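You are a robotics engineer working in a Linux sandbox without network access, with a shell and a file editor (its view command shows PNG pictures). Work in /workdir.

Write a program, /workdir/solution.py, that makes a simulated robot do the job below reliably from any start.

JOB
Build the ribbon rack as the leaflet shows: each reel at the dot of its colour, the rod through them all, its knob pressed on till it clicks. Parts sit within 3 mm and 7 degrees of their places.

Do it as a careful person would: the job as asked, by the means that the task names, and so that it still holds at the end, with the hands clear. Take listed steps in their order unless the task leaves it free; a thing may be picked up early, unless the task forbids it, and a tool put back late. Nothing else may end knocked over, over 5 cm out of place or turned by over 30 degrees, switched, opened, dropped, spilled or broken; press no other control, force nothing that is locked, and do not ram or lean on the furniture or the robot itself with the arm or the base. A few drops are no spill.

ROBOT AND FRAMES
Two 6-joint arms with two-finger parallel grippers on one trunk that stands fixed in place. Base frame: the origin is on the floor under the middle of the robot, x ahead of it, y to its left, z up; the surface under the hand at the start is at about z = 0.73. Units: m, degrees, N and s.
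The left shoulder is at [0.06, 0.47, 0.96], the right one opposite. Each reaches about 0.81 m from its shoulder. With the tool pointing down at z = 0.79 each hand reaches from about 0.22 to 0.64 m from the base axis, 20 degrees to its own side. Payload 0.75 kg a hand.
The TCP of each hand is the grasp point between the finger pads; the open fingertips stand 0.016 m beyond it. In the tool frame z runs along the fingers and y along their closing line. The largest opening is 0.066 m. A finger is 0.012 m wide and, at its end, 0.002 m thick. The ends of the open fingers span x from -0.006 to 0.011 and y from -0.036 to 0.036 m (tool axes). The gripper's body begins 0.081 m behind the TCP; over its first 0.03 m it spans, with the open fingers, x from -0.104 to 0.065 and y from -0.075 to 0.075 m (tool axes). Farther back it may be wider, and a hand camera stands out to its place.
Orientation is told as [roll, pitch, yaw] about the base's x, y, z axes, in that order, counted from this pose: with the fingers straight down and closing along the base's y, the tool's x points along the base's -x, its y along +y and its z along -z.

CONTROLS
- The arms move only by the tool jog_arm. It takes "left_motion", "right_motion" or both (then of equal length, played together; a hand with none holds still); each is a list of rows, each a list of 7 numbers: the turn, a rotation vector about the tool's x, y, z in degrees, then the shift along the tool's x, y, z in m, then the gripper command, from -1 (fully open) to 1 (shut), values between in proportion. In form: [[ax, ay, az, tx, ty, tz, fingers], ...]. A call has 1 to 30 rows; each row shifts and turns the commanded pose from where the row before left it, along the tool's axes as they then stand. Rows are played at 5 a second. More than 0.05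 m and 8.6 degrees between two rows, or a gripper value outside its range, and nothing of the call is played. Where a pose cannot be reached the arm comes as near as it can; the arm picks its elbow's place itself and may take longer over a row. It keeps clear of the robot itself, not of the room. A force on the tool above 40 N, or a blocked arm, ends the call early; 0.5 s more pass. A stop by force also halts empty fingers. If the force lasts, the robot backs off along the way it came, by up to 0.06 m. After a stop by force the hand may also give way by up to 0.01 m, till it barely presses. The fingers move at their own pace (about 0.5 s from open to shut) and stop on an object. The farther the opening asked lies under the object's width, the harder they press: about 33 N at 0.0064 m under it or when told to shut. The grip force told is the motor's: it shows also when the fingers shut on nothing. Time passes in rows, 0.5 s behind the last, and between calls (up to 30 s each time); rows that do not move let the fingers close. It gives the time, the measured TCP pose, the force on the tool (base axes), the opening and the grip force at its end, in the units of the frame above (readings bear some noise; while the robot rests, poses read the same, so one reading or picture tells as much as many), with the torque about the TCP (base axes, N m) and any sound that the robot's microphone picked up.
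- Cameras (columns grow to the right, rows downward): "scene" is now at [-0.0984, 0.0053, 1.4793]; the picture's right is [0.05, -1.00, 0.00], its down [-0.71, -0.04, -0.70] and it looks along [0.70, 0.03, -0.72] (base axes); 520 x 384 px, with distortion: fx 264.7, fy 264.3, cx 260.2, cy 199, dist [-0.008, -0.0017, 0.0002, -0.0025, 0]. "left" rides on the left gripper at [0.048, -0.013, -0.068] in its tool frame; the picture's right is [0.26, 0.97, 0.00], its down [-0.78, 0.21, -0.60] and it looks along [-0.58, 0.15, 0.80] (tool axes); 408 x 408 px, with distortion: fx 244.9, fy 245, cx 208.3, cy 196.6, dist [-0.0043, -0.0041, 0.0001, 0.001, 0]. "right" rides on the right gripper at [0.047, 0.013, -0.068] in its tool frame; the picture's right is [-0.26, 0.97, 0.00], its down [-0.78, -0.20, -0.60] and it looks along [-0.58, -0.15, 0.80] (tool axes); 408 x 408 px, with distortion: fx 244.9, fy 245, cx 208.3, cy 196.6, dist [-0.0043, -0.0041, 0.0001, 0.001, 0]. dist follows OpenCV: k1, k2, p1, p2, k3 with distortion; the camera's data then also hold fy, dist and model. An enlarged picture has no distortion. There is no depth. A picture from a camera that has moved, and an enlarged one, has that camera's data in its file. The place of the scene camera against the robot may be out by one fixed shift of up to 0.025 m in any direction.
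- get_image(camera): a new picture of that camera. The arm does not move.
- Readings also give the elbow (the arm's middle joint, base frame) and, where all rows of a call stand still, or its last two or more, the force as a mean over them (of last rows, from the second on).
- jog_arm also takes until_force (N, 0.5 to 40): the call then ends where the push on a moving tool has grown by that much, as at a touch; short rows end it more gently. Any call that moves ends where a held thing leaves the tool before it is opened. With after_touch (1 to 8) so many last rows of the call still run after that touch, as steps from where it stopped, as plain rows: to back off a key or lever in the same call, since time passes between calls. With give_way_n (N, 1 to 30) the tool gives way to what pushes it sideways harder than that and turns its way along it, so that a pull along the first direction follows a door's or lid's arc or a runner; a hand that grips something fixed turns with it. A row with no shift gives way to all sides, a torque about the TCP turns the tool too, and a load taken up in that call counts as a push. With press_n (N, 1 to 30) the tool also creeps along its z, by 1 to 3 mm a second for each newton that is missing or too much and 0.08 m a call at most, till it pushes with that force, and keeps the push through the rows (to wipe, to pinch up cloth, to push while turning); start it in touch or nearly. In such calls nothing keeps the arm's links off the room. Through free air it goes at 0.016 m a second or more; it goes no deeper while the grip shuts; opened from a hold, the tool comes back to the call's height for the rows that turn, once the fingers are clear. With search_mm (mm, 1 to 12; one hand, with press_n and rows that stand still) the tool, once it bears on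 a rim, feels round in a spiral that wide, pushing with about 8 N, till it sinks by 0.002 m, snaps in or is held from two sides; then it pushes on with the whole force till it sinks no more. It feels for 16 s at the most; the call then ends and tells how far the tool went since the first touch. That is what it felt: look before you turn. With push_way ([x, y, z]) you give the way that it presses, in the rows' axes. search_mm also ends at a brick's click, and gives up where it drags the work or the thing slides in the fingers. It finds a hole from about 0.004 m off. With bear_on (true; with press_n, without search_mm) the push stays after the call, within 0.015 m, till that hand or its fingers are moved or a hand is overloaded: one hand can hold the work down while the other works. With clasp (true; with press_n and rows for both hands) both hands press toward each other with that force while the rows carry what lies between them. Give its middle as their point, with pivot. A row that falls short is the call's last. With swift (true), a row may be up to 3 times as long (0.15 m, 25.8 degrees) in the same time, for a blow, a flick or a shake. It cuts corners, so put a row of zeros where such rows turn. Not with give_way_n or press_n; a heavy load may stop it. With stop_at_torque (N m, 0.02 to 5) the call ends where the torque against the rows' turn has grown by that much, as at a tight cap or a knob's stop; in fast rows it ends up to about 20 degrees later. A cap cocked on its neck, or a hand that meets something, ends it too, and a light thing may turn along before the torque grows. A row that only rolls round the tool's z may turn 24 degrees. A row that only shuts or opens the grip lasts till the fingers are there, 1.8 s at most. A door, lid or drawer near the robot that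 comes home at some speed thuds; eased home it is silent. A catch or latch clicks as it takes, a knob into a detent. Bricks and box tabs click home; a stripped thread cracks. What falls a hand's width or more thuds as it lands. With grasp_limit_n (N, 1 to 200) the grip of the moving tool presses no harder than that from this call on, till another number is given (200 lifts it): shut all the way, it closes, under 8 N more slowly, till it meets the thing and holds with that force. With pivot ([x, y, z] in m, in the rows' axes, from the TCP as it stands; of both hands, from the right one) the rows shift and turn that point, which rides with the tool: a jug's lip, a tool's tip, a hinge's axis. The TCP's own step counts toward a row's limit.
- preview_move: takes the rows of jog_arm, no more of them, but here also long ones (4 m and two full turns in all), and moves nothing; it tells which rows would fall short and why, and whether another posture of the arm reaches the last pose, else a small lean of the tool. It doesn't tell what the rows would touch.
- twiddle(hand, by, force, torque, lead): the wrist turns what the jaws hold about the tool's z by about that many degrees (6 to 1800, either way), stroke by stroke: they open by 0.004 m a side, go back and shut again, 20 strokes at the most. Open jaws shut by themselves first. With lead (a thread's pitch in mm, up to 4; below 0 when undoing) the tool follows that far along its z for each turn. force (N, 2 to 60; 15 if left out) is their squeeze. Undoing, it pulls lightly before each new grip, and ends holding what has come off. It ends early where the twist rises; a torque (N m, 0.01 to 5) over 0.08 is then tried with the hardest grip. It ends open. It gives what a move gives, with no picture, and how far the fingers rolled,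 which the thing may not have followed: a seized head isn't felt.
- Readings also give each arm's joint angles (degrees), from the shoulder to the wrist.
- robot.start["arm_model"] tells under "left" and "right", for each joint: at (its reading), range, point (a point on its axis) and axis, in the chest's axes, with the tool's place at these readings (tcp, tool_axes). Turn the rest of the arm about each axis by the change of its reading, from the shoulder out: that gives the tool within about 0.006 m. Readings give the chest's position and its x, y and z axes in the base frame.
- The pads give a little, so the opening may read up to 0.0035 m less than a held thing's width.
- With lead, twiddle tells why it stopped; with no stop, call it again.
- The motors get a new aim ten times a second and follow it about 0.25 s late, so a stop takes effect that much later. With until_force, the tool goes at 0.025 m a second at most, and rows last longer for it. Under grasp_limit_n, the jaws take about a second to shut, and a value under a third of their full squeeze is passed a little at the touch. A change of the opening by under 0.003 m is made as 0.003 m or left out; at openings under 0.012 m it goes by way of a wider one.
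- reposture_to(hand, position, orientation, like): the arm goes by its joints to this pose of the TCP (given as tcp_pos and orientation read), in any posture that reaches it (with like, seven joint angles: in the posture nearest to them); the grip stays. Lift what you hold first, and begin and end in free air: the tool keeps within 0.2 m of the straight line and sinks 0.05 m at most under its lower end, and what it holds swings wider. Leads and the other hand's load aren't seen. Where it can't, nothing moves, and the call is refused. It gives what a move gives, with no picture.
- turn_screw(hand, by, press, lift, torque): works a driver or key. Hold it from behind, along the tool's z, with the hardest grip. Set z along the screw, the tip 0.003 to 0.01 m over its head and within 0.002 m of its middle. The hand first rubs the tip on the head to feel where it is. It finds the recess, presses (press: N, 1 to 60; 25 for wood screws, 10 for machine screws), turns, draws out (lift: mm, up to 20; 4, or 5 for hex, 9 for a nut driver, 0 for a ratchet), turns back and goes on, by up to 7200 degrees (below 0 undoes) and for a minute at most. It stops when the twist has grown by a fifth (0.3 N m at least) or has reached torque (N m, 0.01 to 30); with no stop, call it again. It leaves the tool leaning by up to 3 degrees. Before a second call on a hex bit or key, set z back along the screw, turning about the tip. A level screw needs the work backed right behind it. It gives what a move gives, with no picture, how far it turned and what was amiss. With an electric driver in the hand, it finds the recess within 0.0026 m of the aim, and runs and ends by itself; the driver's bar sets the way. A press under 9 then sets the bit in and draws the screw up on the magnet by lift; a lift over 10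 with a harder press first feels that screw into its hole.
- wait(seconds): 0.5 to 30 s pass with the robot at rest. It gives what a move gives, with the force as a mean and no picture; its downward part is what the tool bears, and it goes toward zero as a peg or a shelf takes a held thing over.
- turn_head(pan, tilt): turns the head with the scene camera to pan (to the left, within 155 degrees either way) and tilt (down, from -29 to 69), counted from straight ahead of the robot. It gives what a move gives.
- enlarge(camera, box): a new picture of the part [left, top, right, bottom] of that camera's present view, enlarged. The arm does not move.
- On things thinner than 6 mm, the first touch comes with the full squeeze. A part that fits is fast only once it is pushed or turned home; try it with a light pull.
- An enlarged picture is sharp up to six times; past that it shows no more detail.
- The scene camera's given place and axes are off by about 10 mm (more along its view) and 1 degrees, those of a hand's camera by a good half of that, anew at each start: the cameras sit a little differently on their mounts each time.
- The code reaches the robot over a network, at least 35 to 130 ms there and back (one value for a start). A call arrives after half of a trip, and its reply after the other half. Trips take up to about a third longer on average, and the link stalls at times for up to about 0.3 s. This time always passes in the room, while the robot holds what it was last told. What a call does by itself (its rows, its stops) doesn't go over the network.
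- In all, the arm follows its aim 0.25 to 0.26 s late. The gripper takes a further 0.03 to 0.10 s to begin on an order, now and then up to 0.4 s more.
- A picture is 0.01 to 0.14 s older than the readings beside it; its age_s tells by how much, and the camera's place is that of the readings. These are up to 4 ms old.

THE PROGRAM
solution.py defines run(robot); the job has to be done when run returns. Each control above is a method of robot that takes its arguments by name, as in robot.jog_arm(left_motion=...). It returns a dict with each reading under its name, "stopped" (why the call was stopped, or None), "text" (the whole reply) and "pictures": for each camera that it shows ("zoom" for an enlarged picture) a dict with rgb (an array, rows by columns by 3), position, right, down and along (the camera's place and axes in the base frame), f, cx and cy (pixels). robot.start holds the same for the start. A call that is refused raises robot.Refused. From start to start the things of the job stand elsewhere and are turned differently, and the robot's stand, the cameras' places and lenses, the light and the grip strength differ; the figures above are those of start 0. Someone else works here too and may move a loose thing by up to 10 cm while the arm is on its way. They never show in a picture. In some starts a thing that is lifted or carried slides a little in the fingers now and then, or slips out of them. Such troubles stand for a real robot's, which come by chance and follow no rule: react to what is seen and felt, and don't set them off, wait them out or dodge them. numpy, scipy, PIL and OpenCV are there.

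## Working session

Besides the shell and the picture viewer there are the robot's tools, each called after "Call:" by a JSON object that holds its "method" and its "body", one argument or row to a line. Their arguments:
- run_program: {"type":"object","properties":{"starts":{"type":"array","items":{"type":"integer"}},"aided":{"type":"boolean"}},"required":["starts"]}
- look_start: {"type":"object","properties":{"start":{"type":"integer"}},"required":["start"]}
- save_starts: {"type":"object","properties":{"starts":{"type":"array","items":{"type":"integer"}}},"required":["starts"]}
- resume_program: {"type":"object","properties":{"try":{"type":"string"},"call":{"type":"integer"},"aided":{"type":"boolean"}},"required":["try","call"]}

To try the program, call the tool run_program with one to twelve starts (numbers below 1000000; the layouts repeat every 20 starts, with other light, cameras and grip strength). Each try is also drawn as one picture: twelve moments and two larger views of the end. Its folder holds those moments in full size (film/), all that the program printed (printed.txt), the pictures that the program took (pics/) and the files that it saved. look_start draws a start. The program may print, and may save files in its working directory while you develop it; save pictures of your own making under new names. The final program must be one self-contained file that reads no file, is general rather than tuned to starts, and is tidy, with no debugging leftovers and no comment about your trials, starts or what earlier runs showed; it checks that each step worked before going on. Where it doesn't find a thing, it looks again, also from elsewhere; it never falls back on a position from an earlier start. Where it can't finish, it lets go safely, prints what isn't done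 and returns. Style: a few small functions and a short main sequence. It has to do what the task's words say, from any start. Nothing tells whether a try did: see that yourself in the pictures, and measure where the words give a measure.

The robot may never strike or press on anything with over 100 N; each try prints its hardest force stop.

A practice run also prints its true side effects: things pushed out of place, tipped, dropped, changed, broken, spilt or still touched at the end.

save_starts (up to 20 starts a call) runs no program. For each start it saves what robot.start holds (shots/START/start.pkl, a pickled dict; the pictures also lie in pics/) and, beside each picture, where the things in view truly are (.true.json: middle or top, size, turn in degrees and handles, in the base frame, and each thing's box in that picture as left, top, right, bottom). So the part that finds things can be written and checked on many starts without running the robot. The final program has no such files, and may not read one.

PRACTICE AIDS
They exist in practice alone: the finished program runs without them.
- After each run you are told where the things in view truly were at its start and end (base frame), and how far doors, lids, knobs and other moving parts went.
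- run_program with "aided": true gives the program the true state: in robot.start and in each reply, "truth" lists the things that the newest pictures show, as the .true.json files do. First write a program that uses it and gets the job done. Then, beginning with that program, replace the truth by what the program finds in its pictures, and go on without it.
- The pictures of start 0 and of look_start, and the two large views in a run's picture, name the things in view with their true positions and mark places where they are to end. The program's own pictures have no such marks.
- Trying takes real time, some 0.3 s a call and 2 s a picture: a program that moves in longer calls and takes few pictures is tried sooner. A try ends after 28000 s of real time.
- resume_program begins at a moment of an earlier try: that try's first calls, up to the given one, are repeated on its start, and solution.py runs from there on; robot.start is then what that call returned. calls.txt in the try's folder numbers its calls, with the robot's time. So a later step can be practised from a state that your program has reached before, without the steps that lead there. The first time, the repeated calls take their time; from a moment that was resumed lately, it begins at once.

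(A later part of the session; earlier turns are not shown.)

```bash
cd /workdir && cat src/f_eyes.py src/g_plan.py
```

```text
# ---------------------------------------------------------------- looking

TRUNK = Body('trunk', [box((-200, 165), (-560, 560), (700, 835), 'unknown', 500)])

# How far a body may have shifted and turned along its own axes since it was last seen.
RESTING, SLIDING = [1.5, 1.5, 1.5, 1, 1, 1], [1.5, 1.5, 0, 0, 0, 0.7]
IN_HAND, STEADY = [1.5, 0.4, 1.5, 1, 2, 1], [0.5, 0.5, 0.5, 0.1, 0.1, 0.1]


class Bench:
    """The robot, the kit and what is known of where everything is."""

    def __init__(self, robot):
        self.kit = Kit()
        reading = robot.wait(seconds=0.5)
        self.left, self.right = self.arms = Arm(robot, 'left', 1, reading), Arm(robot, 'right', -1, reading)
        self.left.mate, self.right.mate = self.right, self.left
        self.head = Camera(robot, 'scene')
        self.views, self.lost = [], []

    @property
    def things(self):
        return [thing for thing in self.kit.things if thing not in self.lost]

    @property
    def bodies(self):
        return [self.kit.table] + self.things + [body for arm in self.arms for body in arm.bodies + arm.limbs]

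    def surroundings(self, *but):
        return Bulk([body for body in [TRUNK, self.kit.table] + self.things if body not in but])

    def find_mat(self):
        """Sweeps the head's picture for the mat; returns whether its edges bear the pose out."""
        kit, view = self.kit, self.head.view()
        fixed = [kit.mat, kit.holders]
        around = pose((400, 0, MAT_HEIGHT)) @ variations((160, 10), (200, 10), 0, 0, 0, (8, 4))
        sweep(view, [kit.table] + fixed, fixed, kit.mat, around, 4)
        free = {kit.mat: [20, 20, 0, 0, 0, 3], self.head: [3, 3, 10, 1, 1, 1]}
        return Fit([view], [kit.table] + kit.things, free, fixed, (7, 4, 3)).agreement()[0] > 0.4

    def find_base(self):
        """Sweeps a closer picture for the base; returns whether its edges bear the pose out."""
        base, before = self.kit.base, self.kit.base.local
        rack = [thing for thing in self.things if thing.rides_on(base)]
        view = self.head.close_view(base.world[:3, 3], 650)
        Fit([view], self.bodies, {self.head: [1, 1, 1, 0.2, 0.2, 0.2]}, [self.kit.mat, self.kit.holders], (7, 4, 3))
        for shifts, turns, width in ((120, 5), (36, 4), 4), ((12, 1.5), (6, 1), 2.5):
            sweep(view, self.bodies, rack, base, base.local @ variations(shifts, shifts, 0, 0, 0, turns), width)
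        share, total = Fit([view], self.bodies, {base: [5, 5, 0, 0, 0, 3]}, rack, (7, 4, 3)).agreement(base)
        if share < 0.65 or total < 40:
            base.local = before
        return base.local is not before

    def calibrate(self, arm, views):
        """Finds how the hand's camera sits from the outline of the fingers; returns whether they were clearly seen."""
        walls = [box((-900, 900), (-900, 900), (300, 310), 'white', 500), box((-310, -300), (-900, 900), (-900, 900), 'white', 500)]
        scene, camera = arm.fingers + [Body('backdrop', walls, arm.hand)], arm.camera
        shifted, tries = variations((18, 2), (18, 2), (18, 2), 0, 0, 0) @ camera.given, []
        for view, width in product(views, (9, 5)):
            camera.local = camera.given
            sweep(view, scene, arm.fingers, camera, shifted, width)
            share, _ = Fit(views, scene, {camera: [6, 6, 6, 0.5, 0.5, 0.5]}, arm.fingers).agreement()
            contrast = sum(sweep(v, scene, arm.fingers, camera, camera.local[None], 2) for v in views)
            tries.append((contrast, share, camera.local))
        _, share, camera.local = max(tries, key=lambda t: t[0])
        return share > 0.7

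    def look(self, arm, free={}, closely=()):
        """Fits the hand and the free things to a new picture and to close views, given as (camera, point, width)."""
        view, spread = arm.camera.view(), arm.spread()
        if spread[3:].max() > 1.5:
            turns = arm.camera.local @ variations(0, 0, 0, (10, 1), (10, 1), (6, 2)) @ inverse(arm.camera.local)
            sweep(view, self.bodies, self.things, arm.hand, arm.hand.local @ turns, 5)
        self.views = [view] + [camera.close_view(point, width) for camera, point, width in closely]
        carriers = {arm.hand: spread, **{camera.parent or camera: STEADY for camera, _, _ in closely}}
        Fit(self.views, self.bodies, carriers, [thing for thing in self.things if thing is not arm.held], (12, 7))
        carriers[arm.hand] = np.minimum(spread, 2)
        fit = Fit(self.views, self.bodies, {**carriers, **free}, self.things, (7, 4, 3))
        for body in free:
            fit = self.regain(fit, {**carriers, **free}, body, arm.held if body is arm.grasp else body)
        if fit.agreement()[0] > 0.5:
            arm.learn(fit.covariance[:6, :6])
        else:
            arm.reckon()
        return fit

    def regain(self, fit, free, body, thing):
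        """Sweeps for a thing that fits badly and may have slid, where it rests or in the fingers; returns the best fit."""
        share, total = fit.agreement(thing)
        if share > 0.45 or total < 20:
            return fit
        if body is thing:
            at = pose(carry(body.local, body.middle))
            slides = at @ variations((15, 1.5), (15, 1.5), 0, 0, 0, (12, 1.5)) @ inverse(at) @ body.local
        else:
            slides = variations((12, 1.5), 0, (12, 1.5), 0, (30, 2), 0) @ body.local
        before = [b.local for b in free]
        tries = [(max(share + 0.2, 0.5), fit, before)]
        for view in self.views:
            sweep(view, self.bodies, [thing], body, slides, 3)
            fit = Fit(self.views, self.bodies, free, self.things, (7, 4, 3))
            share, found = fit.agreement(thing)
            tries.append((share * min(1, 1.5 * found / total), fit, [b.local for b in free]))
            restore(free, before)
        _, fit, best = max(tries, key=lambda t: t[0])
        restore(free, best)
        return fit

    def check(self, arm, free, closely=()):
        """Looks, and raises Missing if the base or another of the free things is not there."""
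        before = [body.local for body in free]
        fit = self.look(arm, free, closely)
        for thing in self.things:
            if thing in free and fit.denies(thing):
                restore(free, before)
                raise Missing(thing)
        return fit


def restore(bodies, locals_):
    for body, local in zip(bodies, locals_):
        body.local = local


def likely_poses(part, skin, sightings, guesses):
    """The poses of a part that the sightings bear out best, climbing from the guesses and from random hints."""

    def support(poses, points):
        return sum(sighting.support(skin[:points], poses) for sighting in sightings)

    faces = poses_from(np.c_[np.zeros((24, 3)), Rotation.create_group('O').as_rotvec(degrees=True)])
    seeds = []
    for sighting in sightings:
        yaws = poses_from(np.outer(RANDOM.uniform(0, 360, 2500), np.eye(6)[5]))
        seeds.append(sighting.hints(skin, yaws @ faces[RANDOM.integers(24, size=2500)]))
    seeds = np.vstack(seeds)
    poses = np.vstack([guesses, distinct(part, seeds[np.argsort(-support(seeds, 60))[:600]], 40)])
    to_middle = pose(part.middle)
    for scale in np.geomspace(6, 0.5, 14):
        steps = RANDOM.normal(size=(len(poses), 24, 6)) * (RANDOM.random((len(poses), 24, 6)) < 0.6)
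        steps[:, 0] = 0
        steps *= scale * np.r_[1, 1, 1, np.full(3, 130 / part.size)]
        tries = poses[:, None] @ to_middle @ poses_from(steps.reshape(-1, 6)).reshape(-1, 24, 4, 4) @ inverse(to_middle)
        scores = support(tries.reshape(-1, 4, 4), int(150 + 150 / scale)).reshape(-1, 24)
        poses = tries[np.arange(len(poses)), scores.argmax(1)]
    return distinct(part, poses[np.argsort(-support(poses, 2000))], 6)


def distinct(part, poses, most):
    """The first of these poses, leaving out those that look like an earlier one."""
    kept = poses[:1]
    for T in poses[1:]:
        misses = (np.linalg.inv(kept) @ T)[:, None] @ part.turns
        alike = (np.trace(misses, axis1=2, axis2=3) > 3.9) & (np.linalg.norm(misses[..., :3, 3], axis=2) < 10)
        if not alike.any():
            kept = np.vstack([kept, [T]])
        if len(kept) == most:
            break
    return kept


def confirm(bench, part, skin, sightings, poses):
    """Fits the part's edges from each of these poses and keeps the best; returns whether it is beyond doubt."""
    tries = []
    for T in poses:
        part.local = inverse(part.parent.world) @ T
        share, total = Fit(bench.views, bench.bodies + [part], {part: [4, 4, 4, 4, 4, 4]}, [part]).agreement()
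        support = np.mean([sighting.support(skin, part.world[None])[0] for sighting in sightings])
        tries.append((share * total / (total + 30) + support, share, total, part.local))
    _, share, total, part.local = max(tries, key=lambda t: t[0])
    part.local = raised(part.local, max(0, -carry(part.local, part.corners)[:, 2].min()))
    return share > 0.5 and total > 30


# ---------------------------------------------------------------- choosing grips and ways

Way = namedtuple('Way', 'cost arm grip turn place landing')


@cache
def hand_bulks(opening):
    fingers = [Body('finger', finger_shape(s), local=pose(s * opening / 2 * Y)) for s in (-1, 1)]
    return Bulk(fingers), Bulk([Body('palm', palm_shape())])


def stance(arm, poses, opening, others):
    """The cost and the number of the best of these hand poses that is in reach and touches nothing."""
    fingers, palm = hand_bulks(opening)
    costs = np.where(poses[:, 2, 2] < -0.2, arm.strain(poses), np.inf) + 0.5 * np.abs(poses[:, 2, 1])
    best = np.inf, 0
    for k in np.argsort(costs):
        if costs[k] >= best[0]:
            break
        room = palm.gap(poses[k], others)
        if room > 2:
            room = min(room, 2.5 * fingers.gap(poses[k], others, 5))
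        if room > 2 and costs[k] + 6 / room - 0.5 < best[0]:
            best = costs[k] + 6 / room - 0.5, k
    return best


def first_leg(bench, part, goal, stops, grips, spare=()):
    """The first leg of the easiest way to the goal, by stops where the part changes hands or grips if need be."""
    others, places = bench.surroundings(part), [part, goal, *stops]
    holds = [(arm, grip, n >= len(grips)) for arm in bench.arms if not arm.held for n, grip in enumerate([*grips, *spare])]
    stances = np.array([[stance(arm, place.world @ part.turns @ grip.pose, grip.opening, others)
                         for arm, grip, _ in holds] for place in places])
    extra = [[np.inf if is_spare and place.parent is bench.kit.base else grip.cost + 1.5 for _, grip, is_spare in holds]
             for place in places]
    legs = stances[:, None, :, 0] + (stances[..., 0] + extra)[None]
    legs[:, 0] = np.inf
    to_go = np.where(np.arange(len(places)) == 1, 0, np.inf)
    for _ in range(4):
        to_go = np.minimum(to_go, (legs.min(2) + to_go).min(1))
    costs = legs[0] + to_go[:, None]
    place, hold = np.unravel_index(costs.argmin(), costs.shape)
    (arm, grip, _), (taking, setting) = holds[hold], part.turns[stances[[0, place], hold, 1].astype(int)]
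    return Way(costs.min(), arm, grip, taking, places[place], places[place].world @ setting @ grip.pose)


def clearings(bench, part):
    """Free places on the mat where the part can stand, or a plate can lie."""
    kit = bench.kit
    bulk, others = Bulk([part], part.world), bench.surroundings(part, kit.mat, kit.table)
    rests = [np.eye(4)] + [turned(X, 90)] * (part in kit.ends + kit.dividers)
    turns = [turned(Z, yaw) @ rest for rest in rests for yaw in range(0, 360, 45)]
    places = []
    for T in distinct(part, np.array(turns), len(turns)):
        middle, low = carry(T, part.middle), carry(T, part.corners)[:, 2].min()
        for x, y in product((-105, 12), (-370, -290, -170, 170, 290, 370)):
            place = Body('place', (), kit.mat, pose((x - middle[0], y - middle[1], -low)) @ T)
            if bulk.gap(place.world, others) >= 12 and (np.abs(carry(place.local, part.corners)) < (165, 440, 99)).all():
                places.append(place)
    return places


def plan(bench, part, goal, stops):
    """How to take the part next and where to set it; one that lies awkwardly goes by way of the mat."""
    way = first_leg(bench, part, goal, stops, part.grips)
    if way.cost > 14:
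        way = first_leg(bench, part, goal, stops + clearings(bench, part), part.grips, part.spare)
    if way.cost == np.inf:
        raise Stuck(f'no hand can bring the {part.name} to its place')
    return way


def clear_path(bench, arm, T):
    """Joint angles along the lowest way to T that keeps the hand and its load clear."""
    moving = arm.bodies + ([arm.held] if arm.held else [])
    hand, others = Bulk(moving, arm.hand.world), Bulk([b for b in bench.bodies + [TRUNK] if b not in moving + arm.limbs])
    needed = min(hand.gap(P, others, 20) for P in (arm.hand.local, T)) * 0.8
    paths = []
    for lift in (0, 25, 50, 80, 120, 170):
        stops = [raised(arm.hand.local, lift), raised(T, lift), T] if lift else [T]
        stops = [arm.q] + [arm.joints(arm.within_reach(P)) for P in stops]
        path = np.vstack([arm.arc(a, b) for a, b in zip(stops, stops[1:])])
        room = min(hand.gap(arm.tool(q), others, 20) for q in np.vstack([path, (path[1:] + path[:-1]) / 2]))
        paths.append((room, path))
        if room >= needed:
            break
    return max(paths, key=lambda path: path[0])[1]
```

```bash
cd /workdir && cat src/h_moves.py
```

```text
# ---------------------------------------------------------------- moving the hands

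def travel(bench, arm, T):
    """Moves the hand to T, or as near as it reaches."""
    T = arm.within_reach(T)
    for _ in range(3):
        if max(apart(arm.hand.local, T)) > 14:
            arm.follow(clear_path(bench, arm, T))
    if max(apart(arm.hand.local, T)) > 25:
        raise Stuck(f'the {arm.name} hand is held up')


def travel_both(bench, targets):
    """Moves each hand to its target; the one that withdraws farther to its own side goes first."""
    for arm in sorted(targets, key=lambda arm: (arm.hand.local - targets[arm])[1, 3] * arm.side):
        travel(bench, arm, targets[arm])


def beside(bench, arm, y):
    """A post for the idle hand on its own side, with its camera on the place y along the base."""
    return bench.kit.base.world @ post((-10, y + arm.side * 215, 135), -arm.side * 90, 20)


def lift(arm, height):
    arm.glide(raised(arm.hand.local, 16), 4)
    arm.glide(arm.within_reach(raised(arm.hand.local, height - 16)), 10)


def rise(bench):
    """Takes both hands straight up till they are above everything on the mat."""
    for arm in bench.arms:
        arm.width = 0 if arm.held else max(arm.width, 20)
        if arm.hand.local[2, 3] < MAT_HEIGHT + 110:
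            lift(arm, MAT_HEIGHT + 130 - arm.hand.local[2, 3])
        arm.width = 0 if arm.held else FULL_OPENING


def step_aside(bench, x=-40, y=300):
    travel_both(bench, {arm: bench.kit.mat.world @ post((x, arm.side * y, 170), -arm.side * 40, 20) for arm in bench.arms})


def take(bench, part, way):
    """Closes the hand on the part, while the other hand, if empty, goes to watch the place it is meant for."""
    arm, idle, base = way.arm, way.arm.mate, bench.kit.base
    free = {part: RESTING, base: SLIDING}

    def grasp():
        return part.world @ way.turn @ way.grip.pose

    arm.width = min(way.grip.opening + 20, FULL_OPENING)
    targets = {arm: raised(backed(grasp(), 35), 30)}
    if not idle.held:
        ys = [(inverse(base.world) @ T)[1, 3] for T in (targets[arm], way.place.world)]
        idle.width, targets[idle] = FULL_OPENING, beside(bench, idle, max(ys, key=lambda y: y * idle.side))
    travel_both(bench, targets)
    if not idle.held:
        bench.check(idle, {base: SLIDING})
    bench.check(arm, free)
    arm.width = way.grip.opening
    arm.glide(backed(grasp(), 28), 10)
    bench.check(arm, free)
    arm.settle(backed(grasp(), 26), 1.5)
    arm.glide(grasp(), 6)
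    arm.settle(grasp(), 1.2, 3)
    arm.set_fingers(0)
    arm.way = way
    if abs(arm.opening - way.grip.across) > 4:
        let_go(arm)
        raise Missing(part)
    bench.look(arm, free)
    arm.held, arm.grasp.local = part, np.eye(4)
    part.ride_on(arm.grasp)


def let_go(arm):
    arm.held = None
    arm.set_fingers(arm.way.grip.opening)
    arm.glide(backed(arm.hand.local, 32), 6)


@contextmanager
def holding(bench, thing, way):
    """Holds a thing that stays on what it rests on."""
    support = thing.parent
    take(bench, thing, way)
    try:
        yield
    finally:
        thing.ride_on(support)
        let_go(way.arm)


# ---------------------------------------------------------------- fitting the parts

class Delivery:
    """A held part on its way to a place, which it enters from a vantage along that vantage's longest axis."""

    def __init__(self, bench, arm, place):
        self.bench, self.arm, self.place, self.part, self.base = bench, arm, place, arm.held, bench.kit.base
        self.lower, self.vantage = LOWERING[self.part.name if place.parent is self.base else 'mat']
        self.axis = np.abs(self.vantage) == np.abs(self.vantage).max()
        poses = place.world @ self.part.turns @ arm.hand.within(self.part)
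        cost, k = stance(arm, poses, arm.way.grip.opening, bench.surroundings(self.part))
        if cost == np.inf:
            k = np.argmin([sum(apart(T, arm.way.landing)) for T in poses])
        self.part.local = self.part.local @ inverse(self.part.turns[k])

    def hand(self, at=(0, 0, 0), offset=np.eye(4)):
        """The hand's pose that holds the part this far from its place."""
        return self.place.parent.world @ pose(at) @ self.place.local @ offset @ self.arm.hand.within(self.part)

    def miss(self):
        """How far the part is from its place, along the axes of the base or the mat."""
        return (self.part.within(self.place.parent) - self.place.local)[:3, 3]

    def look(self, point=(0, 0, 20), overhead=False):
        cameras = [self.arm.mate.camera] + [self.bench.head] * overhead
        closely = [(camera, carry(self.part.world, point), 140) for camera in cameras]
        return self.bench.check(self.arm, {self.arm.grasp: IN_HAND, self.base: SLIDING}, closely)

    def seated(self):
        self.look()
        return self.part.sits(self.place, 2.2, 6)

    def force(self, *along_base):
        return self.base.world[:3, :3] @ along_base

    def back_off(self):
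        self.arm.glide(self.hand(self.axis * self.vantage), 5)

    def attempt(self):
        """Tries once to bring the part into its place; draws it back if that fails."""
        travel(self.bench, self.arm, self.hand(self.vantage))
        done = False
        try:
            self.look(overhead=True)
            done = self.lower(self)
        finally:
            if not done:
                self.back_off()
        return done


def lower_on_mat(job):
    job.arm.glide(job.hand((0, 0, 14)), 8)
    job.look()
    job.arm.settle(job.hand((0, 0, 7)), 1.0, 3)
    job.arm.glide(job.hand((0, 0, -1.5)), 3)
    job.look()
    return job.miss()[2] < 1.5 and job.part.sits(job.place, 8, 4)


def lower_plate(job):
    """Dips one lower corner into the slot, draws it to the slot's corner and stands the plate up."""
    arm, s = job.arm, job.arm.side

    def at(x, y, z, lean, tip):
        corner = turned(X, -s * lean) @ turned(Y, -tip) @ pose((22, -3 * s, 0))
        return job.hand((x - 22.3, s * (3.3 - y), BASE_TOP - SLOT_FLOOR + z), corner)

    arm.glide(at(3, 1.5, 10, 7, 7), 8)
    job.look()
    arm.settle(at(3, 1.5, 2.5, 7, 7))
    stations = [((3, 1.5, -1, 7, 7), (0, 0, -2.2), 3), ((2, -0.5, -2.5, 7, 7), (0, 2.2, -2.2), 4),
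                ((0, 0, -5, 3, 6), (-3, 1.5, -3), 4), ((0, 0, -6, 0, 0), (-3, 1.5, -4.5), 5),
                ((0.3, 0.3, -12, 0, 0), (0, 0, -6), 5), ((0.3, 0.3, -12, 0, 0), (0, 0, -3), 2)]
    arm.press([(at(*p), job.force(f[0], s * f[1], f[2]), n) for p, f, n in stations], job.part.world[:3, 3])
    return job.seated()


def lower_reel(job):
    arm = job.arm
    arm.glide(job.hand((0, 0, 50)), 8)
    job.look((0, 0, 0))
    arm.settle(job.hand((0, 0, 45)), 0.7)
    arm.glide(job.hand((0, 0, 34)), 4)
    if job.miss()[2] < 38:
        arm.glide(job.hand((0, 0, 12)), 5)
        job.look((0, 0, 0))
        arm.glide(job.hand((0, 0, -0.5)), 3)
    return job.seated()


def lower_rail(job):
    """Lowers the rail onto its pins, and rubs it round on their tips if they miss the holes."""
    arm, far = job.arm, (0, -102 * job.arm.side, 0)
    arm.glide(job.hand((0, 0, 22)), 8)
    job.look(far)
    arm.settle(job.hand((0, 0, 15)), 0.7)
    job.look(far)
    arm.settle(job.hand((0, 0, 14)), 0.7, 3)
    arm.glide(job.hand((0, 0, 5)), 3)
    if job.miss()[2] > 7.5:
        circle = [(3 * np.cos(a), 3 * np.sin(a), 7) for a in np.arange(7) * np.pi / 3] + [(0, 0, 5)]
        arm.press([(job.hand(at), job.force(0, 0, -1), 2) for at in circle], job.part.world[:3, 3])
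    if job.miss()[2] < 8.5:
        arm.glide(job.hand((0, 0, -1)), 3)
    return job.seated()


def thread_rod(job):
    """Leads the tip through one plate after the other, and tries again a little aside where it meets one."""
    bench, arm, watcher = job.bench, job.arm, job.arm.mate
    for k in range(7):
        touch, middle = slot_y(k) - 3 - ROD_TIP - job.place.local[1, 3], (0, 90 - 25 * k, 0)
        if k in (0, 2):
            travel(bench, watcher, beside(bench, watcher, -30) if k else job.base.world @ post((15, -10, 170), -90, 5))
            bench.look(watcher)
        for x, z in ((0, 0), (0, 0), (0, 2), (0, -2), (2, 0), (-2, 0)):
            if k == 0 or job.miss()[1] > touch - 8:
                arm.glide(job.hand((x, touch - 10, z + 1.5)), 5)
                job.look(middle, True)
                arm.settle(job.hand((x, touch - 4, z + 1.5)), 1.0, 3)
                job.look(middle, True)
            arm.glide(job.hand((x, touch + 9, z + 1.5)), 3)
            job.look(middle, True)
            if job.miss()[1] > touch + 5:
                break
        else:
            return False
    arm.glide(job.hand((0, 1, 1)), 3)
    job.look()
    return job.miss()[1] > -3


def press_on_knob(job):
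    """Slips the knob over the rod's tip, with the other hand behind the rod's head, and presses till it clicks."""
    bench, arm, knob, rod = job.bench, job.arm, job.part, job.bench.kit.rod
    backing = first_leg(bench, rod, Body('place', (), job.base, rod.within(job.base)), (), BACKING_GRIPS)
    if backing.cost == np.inf:
        raise Stuck("no hand can back the rod's head")
    with holding(bench, rod, backing):
        arm.glide(job.hand((0, 24, 0)), 8)
        job.look((0, -10, 0), True)
        arm.settle(job.hand((0, 18, 1)), 0.7)
        arm.glide(job.hand((0, 1, 1)), 2)
        job.look((0, -10, 0), True)
        rests = {a: a.aim for a in bench.arms}
        for push in (14, 20, 25, 30, 35, 39) if knob.within(rod)[1, 3] < ROD_TIP + 2 else ():
            aims = {a: rests[a] + a.bend(job.force(0, -a.side * push, 0), knob.world[:3, 3]) for a in bench.arms}
            replies = [jog({a: np.linspace(a.aim, ends[a], 7)[1:] for a in bench.arms}) for ends in (aims, rests)]
            knob.secured = any(sound in str(reply.get('heard')) for reply in replies for sound in ('snap', 'click'))
            if knob.secured:
                break
    return knob.secured


LOWERING = {'end': (lower_plate, (0, 0, 70)), 'divider': (lower_plate, (0, 0, 70)), 'reel': (lower_reel, (0, 0, 68)),
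            'rail': (lower_rail, (0, 0, 55)), 'rod': (thread_rod, (0, -262, 15)), 'knob': (press_on_knob, (0, 40, 20)),
            'mat': (lower_on_mat, (0, 0, 45))}


def put(bench, arm, place):
    """Carries the held part to the place, lets go of it once it sits there and sees that it stays."""
    job = Delivery(bench, arm, place)
    if np.abs(job.miss()[~job.axis]).max() < 4:
        job.back_off()
    else:
        lift(arm, 45)
    if not any(job.attempt() for _ in range(4)):
        raise Stuck(f'the {job.part.name} would not go into its place')
    job.part.ride_on(place.parent)
    let_go(arm)
    bench.check(arm, {job.part: RESTING, job.base: SLIDING}, [(arm.mate.camera, job.part.world[:3, 3], 140)])


def set_aside(bench, arm):
    """Puts the held part down on the free place of the mat that the hand reaches best."""
    part, others = arm.held, bench.surroundings(arm.held)
    places = clearings(bench, part)
    costs = [stance(arm, place.world @ part.turns @ arm.hand.within(part), arm.way.grip.opening, others)[0]
             + apart(place.world, part.world)[0] / 200 for place in places]
    if min(costs, default=np.inf) == np.inf:
        raise Stuck(f'there is no place to put the {part.name} down')
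    place = places[np.argmin(costs)]
    travel(bench, arm.mate, beside(bench, arm.mate, arm.mate.side * max(0, arm.mate.side * place.local[1, 3])))
    put(bench, arm, place)


def draw_base(bench):
    """Draws the base by one of its wedges to where both hands reach all of it well."""
    base = bench.kit.base
    for leeway in (1.3, 1, 1, 1):
        x, y, _, _, _, yaw = twist(base.local)
        if (np.abs([x - 56, y, yaw]) < leeway * np.array([14, 25, 6])).all():
            return
        goal = Body('place', (), bench.kit.mat, pose((54, np.clip(y, -12, 12), 0)))
        dx, dy, _, _, _, turn = twist(goal.within(base))
        drag = 6 * unit(np.array([dx, dy, np.radians(turn) * 75])) * (1, 1, 75)
        grips = [grip((-19, y, 36.5), 0, 0, t, (22, 32), abs(drag[2] + 19 * drag[1] + y * drag[0]) / 60)
                 for y in slot_y(np.arange(6) + 0.5) for t in (20, 30, 40, 48)]
        way = first_leg(bench, base, goal, (), grips)
        if way.cost == np.inf:
            return
        with holding(bench, base, way):
            force = base.world[:3, :3] @ np.r_[drag[:2], 0]
            start, end = way.arm.hand.local, goal.world @ way.arm.hand.within(base)
            way.arm.press([(start, force, 3), (end, force, 18), (end, 0 * force, 3)], start[:3, 3])
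        x, y, _, _, _, yaw = twist(base.local)
        base.local = pose((x, y, 0), yaw * Z)
        if not bench.find_base():
            raise Missing(base)


# ---------------------------------------------------------------- finding what has gone astray

def locate_base(bench):
    for x, y in ((-40, 300), (-100, 380), (30, 400)):
        step_aside(bench, x, y)
        if bench.find_base():
            return
    raise Stuck('the base was not found')


def locate_part(bench, part):
    """Looks for a part with all three cameras, from one side after the other, till they agree on its pose."""
    part.ride_on(bench.kit.mat)
    skin, sightings, poses = part.skin(), [], part.world[None]
    point = np.r_[carry(part.world, part.middle)[:2], MAT_HEIGHT + 20]
    for swing in (0, 30, -30, 0):
        headings = {arm: np.degrees(np.arctan2(point[1] - 470 * arm.side, point[0] - 60)) + swing for arm in bench.arms}
        travel_both(bench, {arm: pose(point, heading * Z) @ post((-170, 0, 140), 0, 10) for arm, heading in headings.items()})
        bench.look(bench.right)
        for width in (1000, part.size + 90):
            bench.look(bench.left, {}, [(camera, point, width) for camera in (bench.head, bench.left.camera, bench.right.camera)])
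            sightings += [Sighting(view, bench.bodies) for view in bench.views[1:]]
            poses = likely_poses(part, skin, sightings, poses)
            point = carry(poses[0], part.middle)
        if confirm(bench, part, skin, sightings, poses):
            return
    raise Stuck(f'the {part.name} was not found')


def recover(bench):
    """Finds all that is lost, and frees the hands."""
    if bench.lost:
        rise(bench)
    if bench.kit.base in bench.lost:
        bench.lost.remove(bench.kit.base)
        locate_base(bench)
    for part in list(bench.lost):
        locate_part(bench, part)
        bench.lost.remove(part)
    for arm in bench.arms:
        if arm.held:
            set_aside(bench, arm)
```

```bash
cd /workdir && cat src/z_main.py; cat build.sh d.sh r.sh exp/debug.py dev.py
```

```text
# ---------------------------------------------------------------- the job

Step = namedtuple('Step', 'part goal stops')


def survey(bench):
    """Finds the mat and the base, and learns how the cameras sit and how the arms' readings err."""
    if not bench.find_mat():
        travel_both(bench, {arm: post((330, arm.side * 480, 1020), 0, 10) for arm in bench.arms})
        if not bench.find_mat():
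            raise Stuck('the mat was not found')
    bench.find_base()
    for arm in bench.arms:
        views, calibrated = [arm.camera.first], False
        for (x, y, z), heading, tilt in (((-20, 200, 170), 0, 10), ((40, 330, 160), -90, 20), ((-40, 300, 170), -40, 20)):
            travel(bench, arm, bench.kit.mat.world @ post((x, arm.side * y, z), arm.side * heading, tilt))
            if not calibrated:
                views.append(arm.camera.view())
                calibrated = bench.calibrate(arm, views)
            bench.look(arm)
    locate_base(bench)


def name_colours(bench, spots, middle):
    """Paints each of six spots, which are lists of solids, in the colour that the pictures show there."""
    costs, seen = np.zeros((6, 6)), np.zeros(6)
    for x, y, heading in ((-110, 0, 0), (-70, 50, -30), (-70, -50, 30), (-140, 30, 0), (-30, 90, -60)):
        travel(bench, bench.left, post(middle + (x, y, 150), heading, 10))
        bench.look(bench.left, {bench.kit.base: SLIDING}, [(bench.head, middle, 300)])
        for sighting in (Sighting(view, bench.bodies) for view in bench.views):
            for k, spot in enumerate(spots):
                shows = binary_erosion(np.isin(sighting.solid, [id(solid) for solid in spot]))
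                costs[k] += np.minimum(sighting.unlike[shows][:, COLOURS], 0.7).sum(0)
                seen[k] += shows.sum()
        if seen.min() > 8:
            break
    if np.sort(seen)[1] <= 8:
        raise Stuck('the colours could not be seen')
    for spot, k in zip(spots, linear_sum_assignment(costs / np.maximum(seen, 8)[:, None])[1]):
        for solid in spot:
            solid.paint = COLOURS[k]


def match_reels(bench):
    """Returns the reels in the order of the dots that have their colours."""
    kit = bench.kit
    ribbons = [[solid for solid in reel.solids if solid.paint == DOT] for reel in kit.reels]
    dots = [[solid] for solid in kit.base.solids if solid.paint == DOT]
    name_colours(bench, ribbons, np.mean([reel.world[:3, 3] for reel in kit.reels], 0))
    name_colours(bench, dots, carry(kit.base.world, (-34, 0, BASE_TOP)))
    by_colour = {ribbon[0].paint: reel for ribbon, reel in zip(ribbons, kit.reels)}
    return [by_colour[dot[0].paint] for dot in dots]


def leaflet(kit, reels):
    """The leaflet's steps, in two stages: what stands in the base, and what holds it together."""
    slots = [kit.on_base(0, slot_y(k), SLOT_FLOOR) for k in (6, 0, 5, 4, 3, 2, 1)]
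    bays = [kit.on_base(0, slot_y(k + 0.5), AXLE) for k in range(6)]
    standing = [Step(plate, slot, slots) for plate, slot in zip(kit.ends + kit.dividers, slots)]
    standing += [Step(reel, bay, bays) for reel, bay in zip(reels, bays)]
    places = (0, -1, AXLE - 1), (0, 116, AXLE - 1), (50, 0, 48), (-50, 0, 48)
    return standing, [Step(part, kit.on_base(*at), []) for part, at in zip([kit.rod, kit.knob] + kit.rails, places)]


def open_steps(steps):
    return [step for step in steps if not (step.part.secured and step.part.sits(step.goal))]


def advance(bench, step):
    """Brings a part one leg nearer to its goal."""
    others = [part for part in bench.kit.parts if part is not step.part]
    stops = [stop for stop in step.stops if not any(part.sits(stop, 8, 180) for part in others)]
    way = plan(bench, step.part, step.goal, stops)
    take(bench, step.part, way)
    put(bench, way.arm, way.place)


def inspect(bench, parts):
    """Looks over the rack from both sides and from above; raises Missing for a part that is not in it."""
    base, before = bench.kit.base, [part.local for part in parts]
    rise(bench)
    travel_both(bench, {arm: base.world @ post((-110, arm.side * 190, 150), -arm.side * 60, 15) for arm in bench.arms})
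    bench.check(bench.right, {base: SLIDING})
    closely = [(camera, carry(base.world, (0, 0, AXLE)), 300) for camera in (bench.head, bench.right.camera)]
    bench.check(bench.left, {base: SLIDING, **dict.fromkeys(parts, RESTING)}, closely)
    restore(parts, before)


def work(bench, steps):
    """Works at the first open step till none is left, and makes good what goes wrong on the way."""
    effort, trouble = Counter(), None
    while max(effort.values(), default=0) < 24:
        part = next((step.part for step in open_steps(steps)), None)
        effort[part] += 1
        try:
            recover(bench)
            if not open_steps(steps):
                return inspect(bench, [step.part for step in steps])
            draw_base(bench)
            advance(bench, open_steps(steps)[0])
        except Missing as missing:
            bench.lost.append(missing.thing)
            trouble = f'the {missing} keeps going astray'
        except Stuck as stuck:
            effort[part] += 5
            trouble = stuck
    raise Stuck(trouble)


def withdraw(bench):
    """Puts down whatever is still held and takes the hands clear."""
    for arm in bench.arms:
        with suppress(Stuck, Missing):
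            if arm.held:
                set_aside(bench, arm)
    with suppress(Stuck, Missing):
        rise(bench)
        step_aside(bench)


def run(robot):
    bench, stages = Bench(robot), []
    try:
        survey(bench)
        stages = leaflet(bench.kit, match_reels(bench))
        for steps in stages:
            work(bench, steps)
    except Stuck as trouble:
        left = Counter(step.part.name for steps in stages for step in open_steps(steps))
        print(f'Stopped: {trouble}. Not in place:', ', '.join(f'{n} x {name}' for name, n in left.items()) or 'not known')
    withdraw(bench)
#!/bin/sh
# usage: build.sh [tail file]  (default: src/z_main.py)
cd /workdir; cat src/[a-y]_*.py ${1:-src/z_main.py} > solution.py; python3 -m py_compile solution.py
#!/bin/sh
cd /workdir; cat ${1:-src/z_main.py} exp/debug.py > /tmp/t.py; ./build.sh /tmp/t.py
#!/bin/sh
cd /workdir; cat src/z_main.py exp/r0.py exp/$1.py > /tmp/u.py; ./d.sh /tmp/u.py

# ---- debugging wrappers (practice only)
import sys,time,pickle,traceback
PICS=[0]; STATES=open('states.pkl','wb'); JOGS=open('jogs.pkl','wb'); LAST=[None]
def every(b): return [b.kit.table]+b.kit.things+[x for a in b.arms for x in a.bodies+a.limbs]+[b.head]+[x for a in b.arms for x in (a.camera,a.grasp)]
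np.set_printoptions(precision=1,suppress=True,linewidth=220,floatmode='fixed')
SHOT=[0]; CALLS=[0]; LOGF=open('log.txt','w'); T0=time.time()
def log(*a): print(*a,file=LOGF,flush=True)
def shot(name,fit,sc=1.25):
    ims=[]
    for m in fit.marks:
        v=m.view; k=sc*408/max(v.size)
        im=cv2.resize(v.rgb.clip(0,255).astype(np.uint8),None,fx=k,fy=k,interpolation=cv2.INTER_CUBIC)
        px=v.project(m.in_camera()); ok=(m.weight>0.1)&(np.abs(m.misses())<1.2)
        for p,g in zip(px,ok): cv2.circle(im,tuple(np.round(((p+0.5)*k-0.5)*16).astype(int)),13,(0,255,0) if g else (255,0,255),-1,cv2.LINE_AA,4)
        ims.append(cv2.copyMakeBorder(im,0,max(0,510-im.shape[0]),0,0,0)[:510])
    if ims: cv2.imwrite('s%03d_%s.jpg'%(SHOT[0],name),np.hstack(ims)[...,::-1],[cv2.IMWRITE_JPEG_QUALITY,85])
class Counting:
    def __init__(s,r): s.r=r; s.start=r.start; s.Refused=r.Refused
    def __getattr__(s,n):
        def f(**k):
            CALLS[0]+=1; r=getattr(s.r,n)(**k)
            PICS[0]+=len(r.get('pictures',()))
            if r.get('truth'): LAST[0]=r['truth']
            extra=[l for l in r['text'].split('\n') if n in('jog_arm','wait') and not l.startswith(('t:','left_','right_','chest','head','stops so far','left joints','right joints'))and 'joints allow' not in l]
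            if extra and any(e.strip() for e in extra): log('   TEXT',CALLS[0],' | '.join(extra)[:300])
            return r
        return f
_jog=jog
def jog(aims):
    before={a.name:(a.q.copy(),a.aim.copy()) for a in aims}
    r=_jog(aims); who=[sys._getframe(k).f_code.co_name for k in range(1,6) ]
    pickle.dump(dict(c=CALLS[0],t=r['t'],who=who,arms={a.name:dict(q0=before[a.name][0],aim0=before[a.name][1],rows=np.array(v),q=a.q.copy(),mate=a.mate.q.copy(),force=r[a.name+'_wrist_force'],held=a.held and a.held.name,opening=a.opening) for a,v in aims.items()}),JOGS); JOGS.flush()
    if len(aims)==2: log('   both c%d'%CALLS[0],r['left_wrist_force'],r['right_wrist_force'],r.get('heard'),r['stopped'])
    return r
_look=Bench.look
def look(self,arm,free={},*a,**k):
    before={b:b.local.copy() for b in [arm.hand,*free]}
    E=every(self); pre=[b.local.copy() for b in E]; pic=PICS[0]; spread=arm.spread()
    fit=_look(self,arm,free,*a,**k)
    pickle.dump(dict(n=SHOT[0]+1,pic=pic,arm=arm.name,pre=pre,post=[b.local.copy() for b in E],parent=[E.index(b.parent) if b.parent else -1 for b in E],spread=spread,lost=[E.index(b) for b in self.lost],
        errors=[x.errors.copy() for x in self.arms],free={E.index(b):v for b,v in free.items()},cams=[v.camera.name for v in self.views],paints=[[s.paint for s in b.solids] for b in E],held=[E.index(x.held) if x.held else -1 for x in self.arms]),STATES); STATES.flush()
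    SHOT[0]+=1; fr=sys._getframe(1); job=None
    while fr.f_code.co_name in('look','check'):
        if isinstance(fr.f_locals.get('self'),Delivery): job=fr.f_locals['self']
        fr=fr.f_back
    who=fr.f_code.co_name
    s='  s%03d c%d %s %s %.2f'%(SHOT[0],CALLS[0],who,arm.name[0],fit.agreement()[0])
    for b,T in before.items():
        t=twist(inverse(T)@b.local); shown=arm.held if b is arm.grasp else b
        s+=' | %s %.1f/%.1f'%(b.name,np.linalg.norm(t[:3]),np.linalg.norm(t[3:]))
        if b is not arm.hand and shown is not None: s+=' (%.2f %d)'%fit.agreement(shown)
    if job: s+=' miss %s'%np.r_[job.miss(),job.part.miss(job.place)[3:]]
    log(s); shot(who,fit); return fit
Bench.look=look
def traced(name,say,owner=None):
    f=getattr(owner,name) if owner else globals()[name]
    def g(*a,**k):
        try: r=f(*a,**k)
        except (Stuck,Missing) as e:
            log('!!',name,'c%d %ds'%(CALLS[0],time.time()-T0),type(e).__name__,e); raise
        s=say(r,*a)
        if s is not None: log(name,'c%d %ds'%(CALLS[0],time.time()-T0),s)
        return r
    if owner: setattr(owner,name,g)
    else: globals()[name]=g
def where(p): return '%s %s'%(p.parent.name,twist(p.local))
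traced('plan',lambda w,b,p,*a:'%s cost %.1f'%(p.name,w.cost)+' %s tilt %d across %d at %s -> %s'%(w.arm.name,np.degrees(np.arccos(-w.grip.pose[2,2])),w.grip.across,w.grip.pose[:3,3],where(w.place)))
traced('take',lambda r,b,p,w:'%s open %.1f grip err %s'%(p.name,w.arm.opening,twist(inverse(p.world@w.turn@w.grip.pose)@w.arm.hand.world)))
traced('put',lambda r,b,a,pl:'%s base %s'%([(p.name,p.miss(pl)) for p in b.kit.parts if p.sits(pl,10,30)],twist(b.kit.base.local)[[0,1,5]]))
traced('name_colours',lambda r,b,spots,m:str([PAINT_NAMES[s[0].paint] for s in spots]))
traced('draw_base',lambda r,b:None)
traced('find_base',lambda r,b:'%s %s'%(r,twist(b.kit.base.local)[[0,1,5]]),Bench)
traced('find_mat',lambda r,b:'%s %s'%(r,twist(b.kit.mat.local)[[0,1,5]]),Bench)
traced('calibrate',lambda r,b,a,v:'%s %s'%(r,a.camera.local[:3,3]),Bench)
traced('inspect',lambda r,*a:'ok')
traced('set_aside',lambda r,*a:'ok')
traced('locate_part',lambda r,b,p:'%s %s world middle %s'%(p.name,where(p),carry(p.world,p.middle)))
traced('work',lambda r,*a:'ok')
_confirm=confirm
def confirm(bench,part,skin,sightings,poses):
    r=_confirm(bench,part,skin,sightings,poses); T=part.local
    fit=Fit(bench.views,bench.bodies+[part],{part:[.01]*6},[part],(3,)); part.local=T
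    SHOT[0]+=1; shot('confirm',fit); log('  s%03d confirm %ds %s (%.2f %d) %s'%(SHOT[0],time.time()-T0,r,*fit.agreement(),where(part))); return r
_run=run
def run(robot):
    try: _run(Counting(robot))
    except Exception: log(traceback.format_exc()); raise
    log('END c%d %ds'%(CALLS[0],time.time()-T0))
import sys,pickle,glob,os
for f in sorted(glob.glob('/workdir/src/[a-z]_*.py')): exec(compile(open(f).read(),f,'exec'))
from stitch import stitch
def campose(p):
    T=np.eye(4); R=np.c_[p['right'],p['down'],p['along']]; u,_,v=np.linalg.svd(R); T[:3,:3]=u@v; T[:3,3]=np.array(p['position'])*1000; return T
def overlay(m,sc=1,found=True):
    im=cv2.resize(m.view.rgb.astype(np.uint8),None,fx=sc,fy=sc,interpolation=cv2.INTER_CUBIC)
    px=m.view.project(m.in_camera())
    ok=(m.weight>0.1)&(np.abs(m.misses())<1.2) if hasattr(m,'found') else np.ones(len(px),bool)
    for p,g in zip(px,ok):
        cv2.circle(im,tuple(np.round(((p+0.5)*sc-0.5)*16).astype(int)),14,(0,255,0) if g else (255,0,255),-1,cv2.LINE_AA,4)
    return im
def save(name,ims,cols=2):
    h=max(i.shape[0] for i in ims); w=max(i.shape[1] for i in ims); rows=(len(ims)+cols-1)//cols
    M=np.zeros((h*rows,w*cols,3),np.uint8)
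    for k,i in enumerate(ims): M[(k//cols)*h:(k//cols)*h+i.shape[0],(k%cols)*w:(k%cols)*w+i.shape[1]]=i
    cv2.imwrite(name,M[...,::-1])
np.set_printoptions(precision=2,suppress=True,linewidth=170)
def plot(series,w=520,h=170,title=''):
    """series: list of (x,y,colour,line)"""
    im=np.full((h,w,3),255,np.uint8)
    xs=np.concatenate([np.asarray(s[0],float) for s in series]); ys=np.concatenate([np.asarray(s[1],float) for s in series])
    x0,x1,y0,y1=np.nanmin(xs),np.nanmax(xs),np.nanmin(ys),np.nanmax(ys)
    P=lambda x,y:(int(45+(x-x0)/(x1-x0+1e-9)*(w-55)),int(h-18-(y-y0)/(y1-y0+1e-9)*(h-28)))
    if y0<0<y1: cv2.line(im,P(x0,0),P(x1,0),(200,200,200))
    if x0<0<x1: cv2.line(im,P(0,y0),P(0,y1),(200,200,200))
    for x,y,c,l in series:
        p=[P(a,b) for a,b in zip(x,y) if np.isfinite(b)]
        if l: cv2.polylines(im,[np.array(p)],False,c,1,cv2.LINE_AA)
        else:
            for q in p: cv2.circle(im,q,2,c,-1)
    for t,q in (('%.2f'%y1,(0,12)),('%.2f'%y0,(0,h-18)),('%.1f'%x0,(45,h-3)),('%.1f'%x1,(w-45,h-3)),(title,(w//2,12))): cv2.putText(im,t,q,0,0.38,(0,0,0))
    cv2.rectangle(im,(0,0),(w-1,h-1),(180,180,180)); return im
import json,re
def loadpic(f):
    j=json.load(open(f[:-4]+'.json')); j['rgb']=cv2.imread(f)[...,::-1].copy(); return j
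class Fake:
    def __init__(s,n=0): s.start=pickle.load(open('/workdir/shots/%d/start.pkl'%n,'rb'))
    def enlarge(s,camera,box):
        p=s.start['pictures'][camera]; v=View(p,None); k=408/(box[2]-box[0])
        rgb=cv2.resize(v.rgb[box[1]:box[3],box[0]:box[2]],(408,408),interpolation=cv2.INTER_CUBIC).clip(0,255)
        return dict(pictures=dict(zoom=dict(rgb=rgb,f=v.f*k,cx=(p['cx']-box[0]+0.5)*k-0.5,cy=(p['cy']-box[1]+0.5)*k-0.5)))
    def wait(s,**k): return s.start
    def get_image(s,camera): return s.start
def every(b): return [b.kit.table]+b.kit.things+[x for a in b.arms for x in a.bodies+a.limbs]+[b.head]+[x for a in b.arms for x in (a.camera,a.grasp)]
OLD='unknown mat wood slot white brown steel black hole dot red pink yellow green blue purple'.split()
@cache
def states(run):
    f=open(glob.glob(f'/workdir/runs/{run}*/states.pkl')[0],'rb'); out={}
    while True:
        try: s=pickle.load(f); out[s['n']]=s
        except EOFError: return out
def replay(run,n,when='pre',b=None):
    s=states(run)[n]; b=b or Bench(Fake()); E=every(b); old=len(E)!=len(s['pre'])
    if old: E.remove(b.kit.holders)
    else:
        b.lost=[E[k] for k in s['lost']]
        for a,e in zip(b.arms,s['errors']): a.errors=e.copy()
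    for x,T,p,ps in zip(E,s[when],s['parent'],s['paints']):
        x.local=T.copy(); x.parent=E[p] if p>=0 else None
        if len(ps)==len(x.solids):
            for so,q in zip(x.solids,ps): so.paint=PAINT_NAMES.index(OLD[q]) if old else q
    for a,h in zip(b.arms,s['held']): a.held=E[h] if h>=0 else None
    fs=sorted(glob.glob(glob.glob(f'/workdir/runs/{run}*')[0]+'/pics/*.png'),key=lambda f:int(re.findall(r'\d+',os.path.basename(f))[0]))
    first=[k for k,f in enumerate(fs[:8]) if 'left' in f and 'right' in fs[k+1] and 'scene' in fs[k+2]][0]
    cams={c.name:c for c in (b.head,b.left.camera,b.right.camera)}
    b.views=[View(loadpic(fs[first+s['pic']+k]),cams[c]) for k,c in enumerate(s['cams'])]
    return b,(b.left if s['arm']=='left' else b.right),{E[k]:v for k,v in s['free'].items()},s
```

```bash
cd /workdir && ./d.sh
```

```text
(no output)
```

Call:
{"method": "run_program", "body": {
  "starts": [5]
}}

```text
start 5: the program ran to its end; ended at 1531 s after 929 calls; force stops 0; side effects: none; picture: runs/027_start5/film.png
truly, at the start (base frame, m): ribbon rack base middle [0.524, 0.048, 0.759], turned -94.0 degrees; rack end middle [0.361, -0.269, 0.766], turned -88.0 degrees; rack end middle [0.364, -0.359, 0.766], turned -88.0 degrees; rack divider middle [0.524, -0.213, 0.766], turned -88.0 degrees; rack divider middle [0.525, -0.261, 0.766], turned -88.0 degrees; rack divider middle [0.527, -0.309, 0.766], turned -88.0 degrees; rack divider middle [0.529, -0.357, 0.766], turned -88.0 degrees; rack divider middle [0.531, -0.405, 0.766], turned -88.0 degrees; ribbon reel middle [0.37, 0.287, 0.767], turned 2.0 degrees; ribbon reel middle [0.497, 0.217, 0.767], turned 2.0 degrees; ribbon reel middle [0.367, 0.362, 0.767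], turned 2.0 degrees; ribbon reel middle [0.492, 0.367, 0.767], turned 2.0 degrees; ribbon reel middle [0.372, 0.212, 0.767], turned 2.0 degrees; ribbon reel middle [0.495, 0.292, 0.767], turned 2.0 degrees; reel rod middle [0.371, -0.019, 0.755], turned -178.0 degrees; guide rail middle [0.324, -0.02, 0.75], turned -88.0 degrees
truly, at the end (base frame, m): ribbon rack base middle [0.43, -0.07, 0.768], turned -65.0 degrees; rack end middle [0.573, -0.158, 0.742], turned -142.0 degrees; rack end middle [0.465, -0.377, 0.766], turned -107.0 degrees; rack divider middle [0.503, -0.212, 0.752], turned -64.0 degrees; rack divider middle [0.496, -0.245, 0.774], turned -109.0 degrees; rack divider middle [0.486, -0.279, 0.772], turned -112.0 degrees; rack divider middle [0.475, -0.311, 0.772], turned -112.0 degrees; rack divider middle [0.475, -0.346, 0.766], turned -108.0 degrees; ribbon reel middle [0.542, -0.186, 0.776], turned -79.0 degrees; ribbon reel middle [0.514, -0.225, 0.783], turned 164.0 degrees; ribbon reel middle [0.499, -0.264, 0.777], turned 158.0 degrees; ribbon reel middle [0.488, -0.3, 0.776], turned 154.0 degrees; ribbon reel middle [0.48, -0.332, 0.774], turned 162.0 degrees; ribbon reel middle [0.469, -0.361, 0.774], turned 161.0 degrees; reel rod middle [0.483, -0.322, 0.778], turned -19.0 degrees; guide rail middle [0.324, -0.02, 0.75], turned -88.0 degrees
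Stopped: the rod was not found. Not in place: 1 x rod, 2 x rail
```

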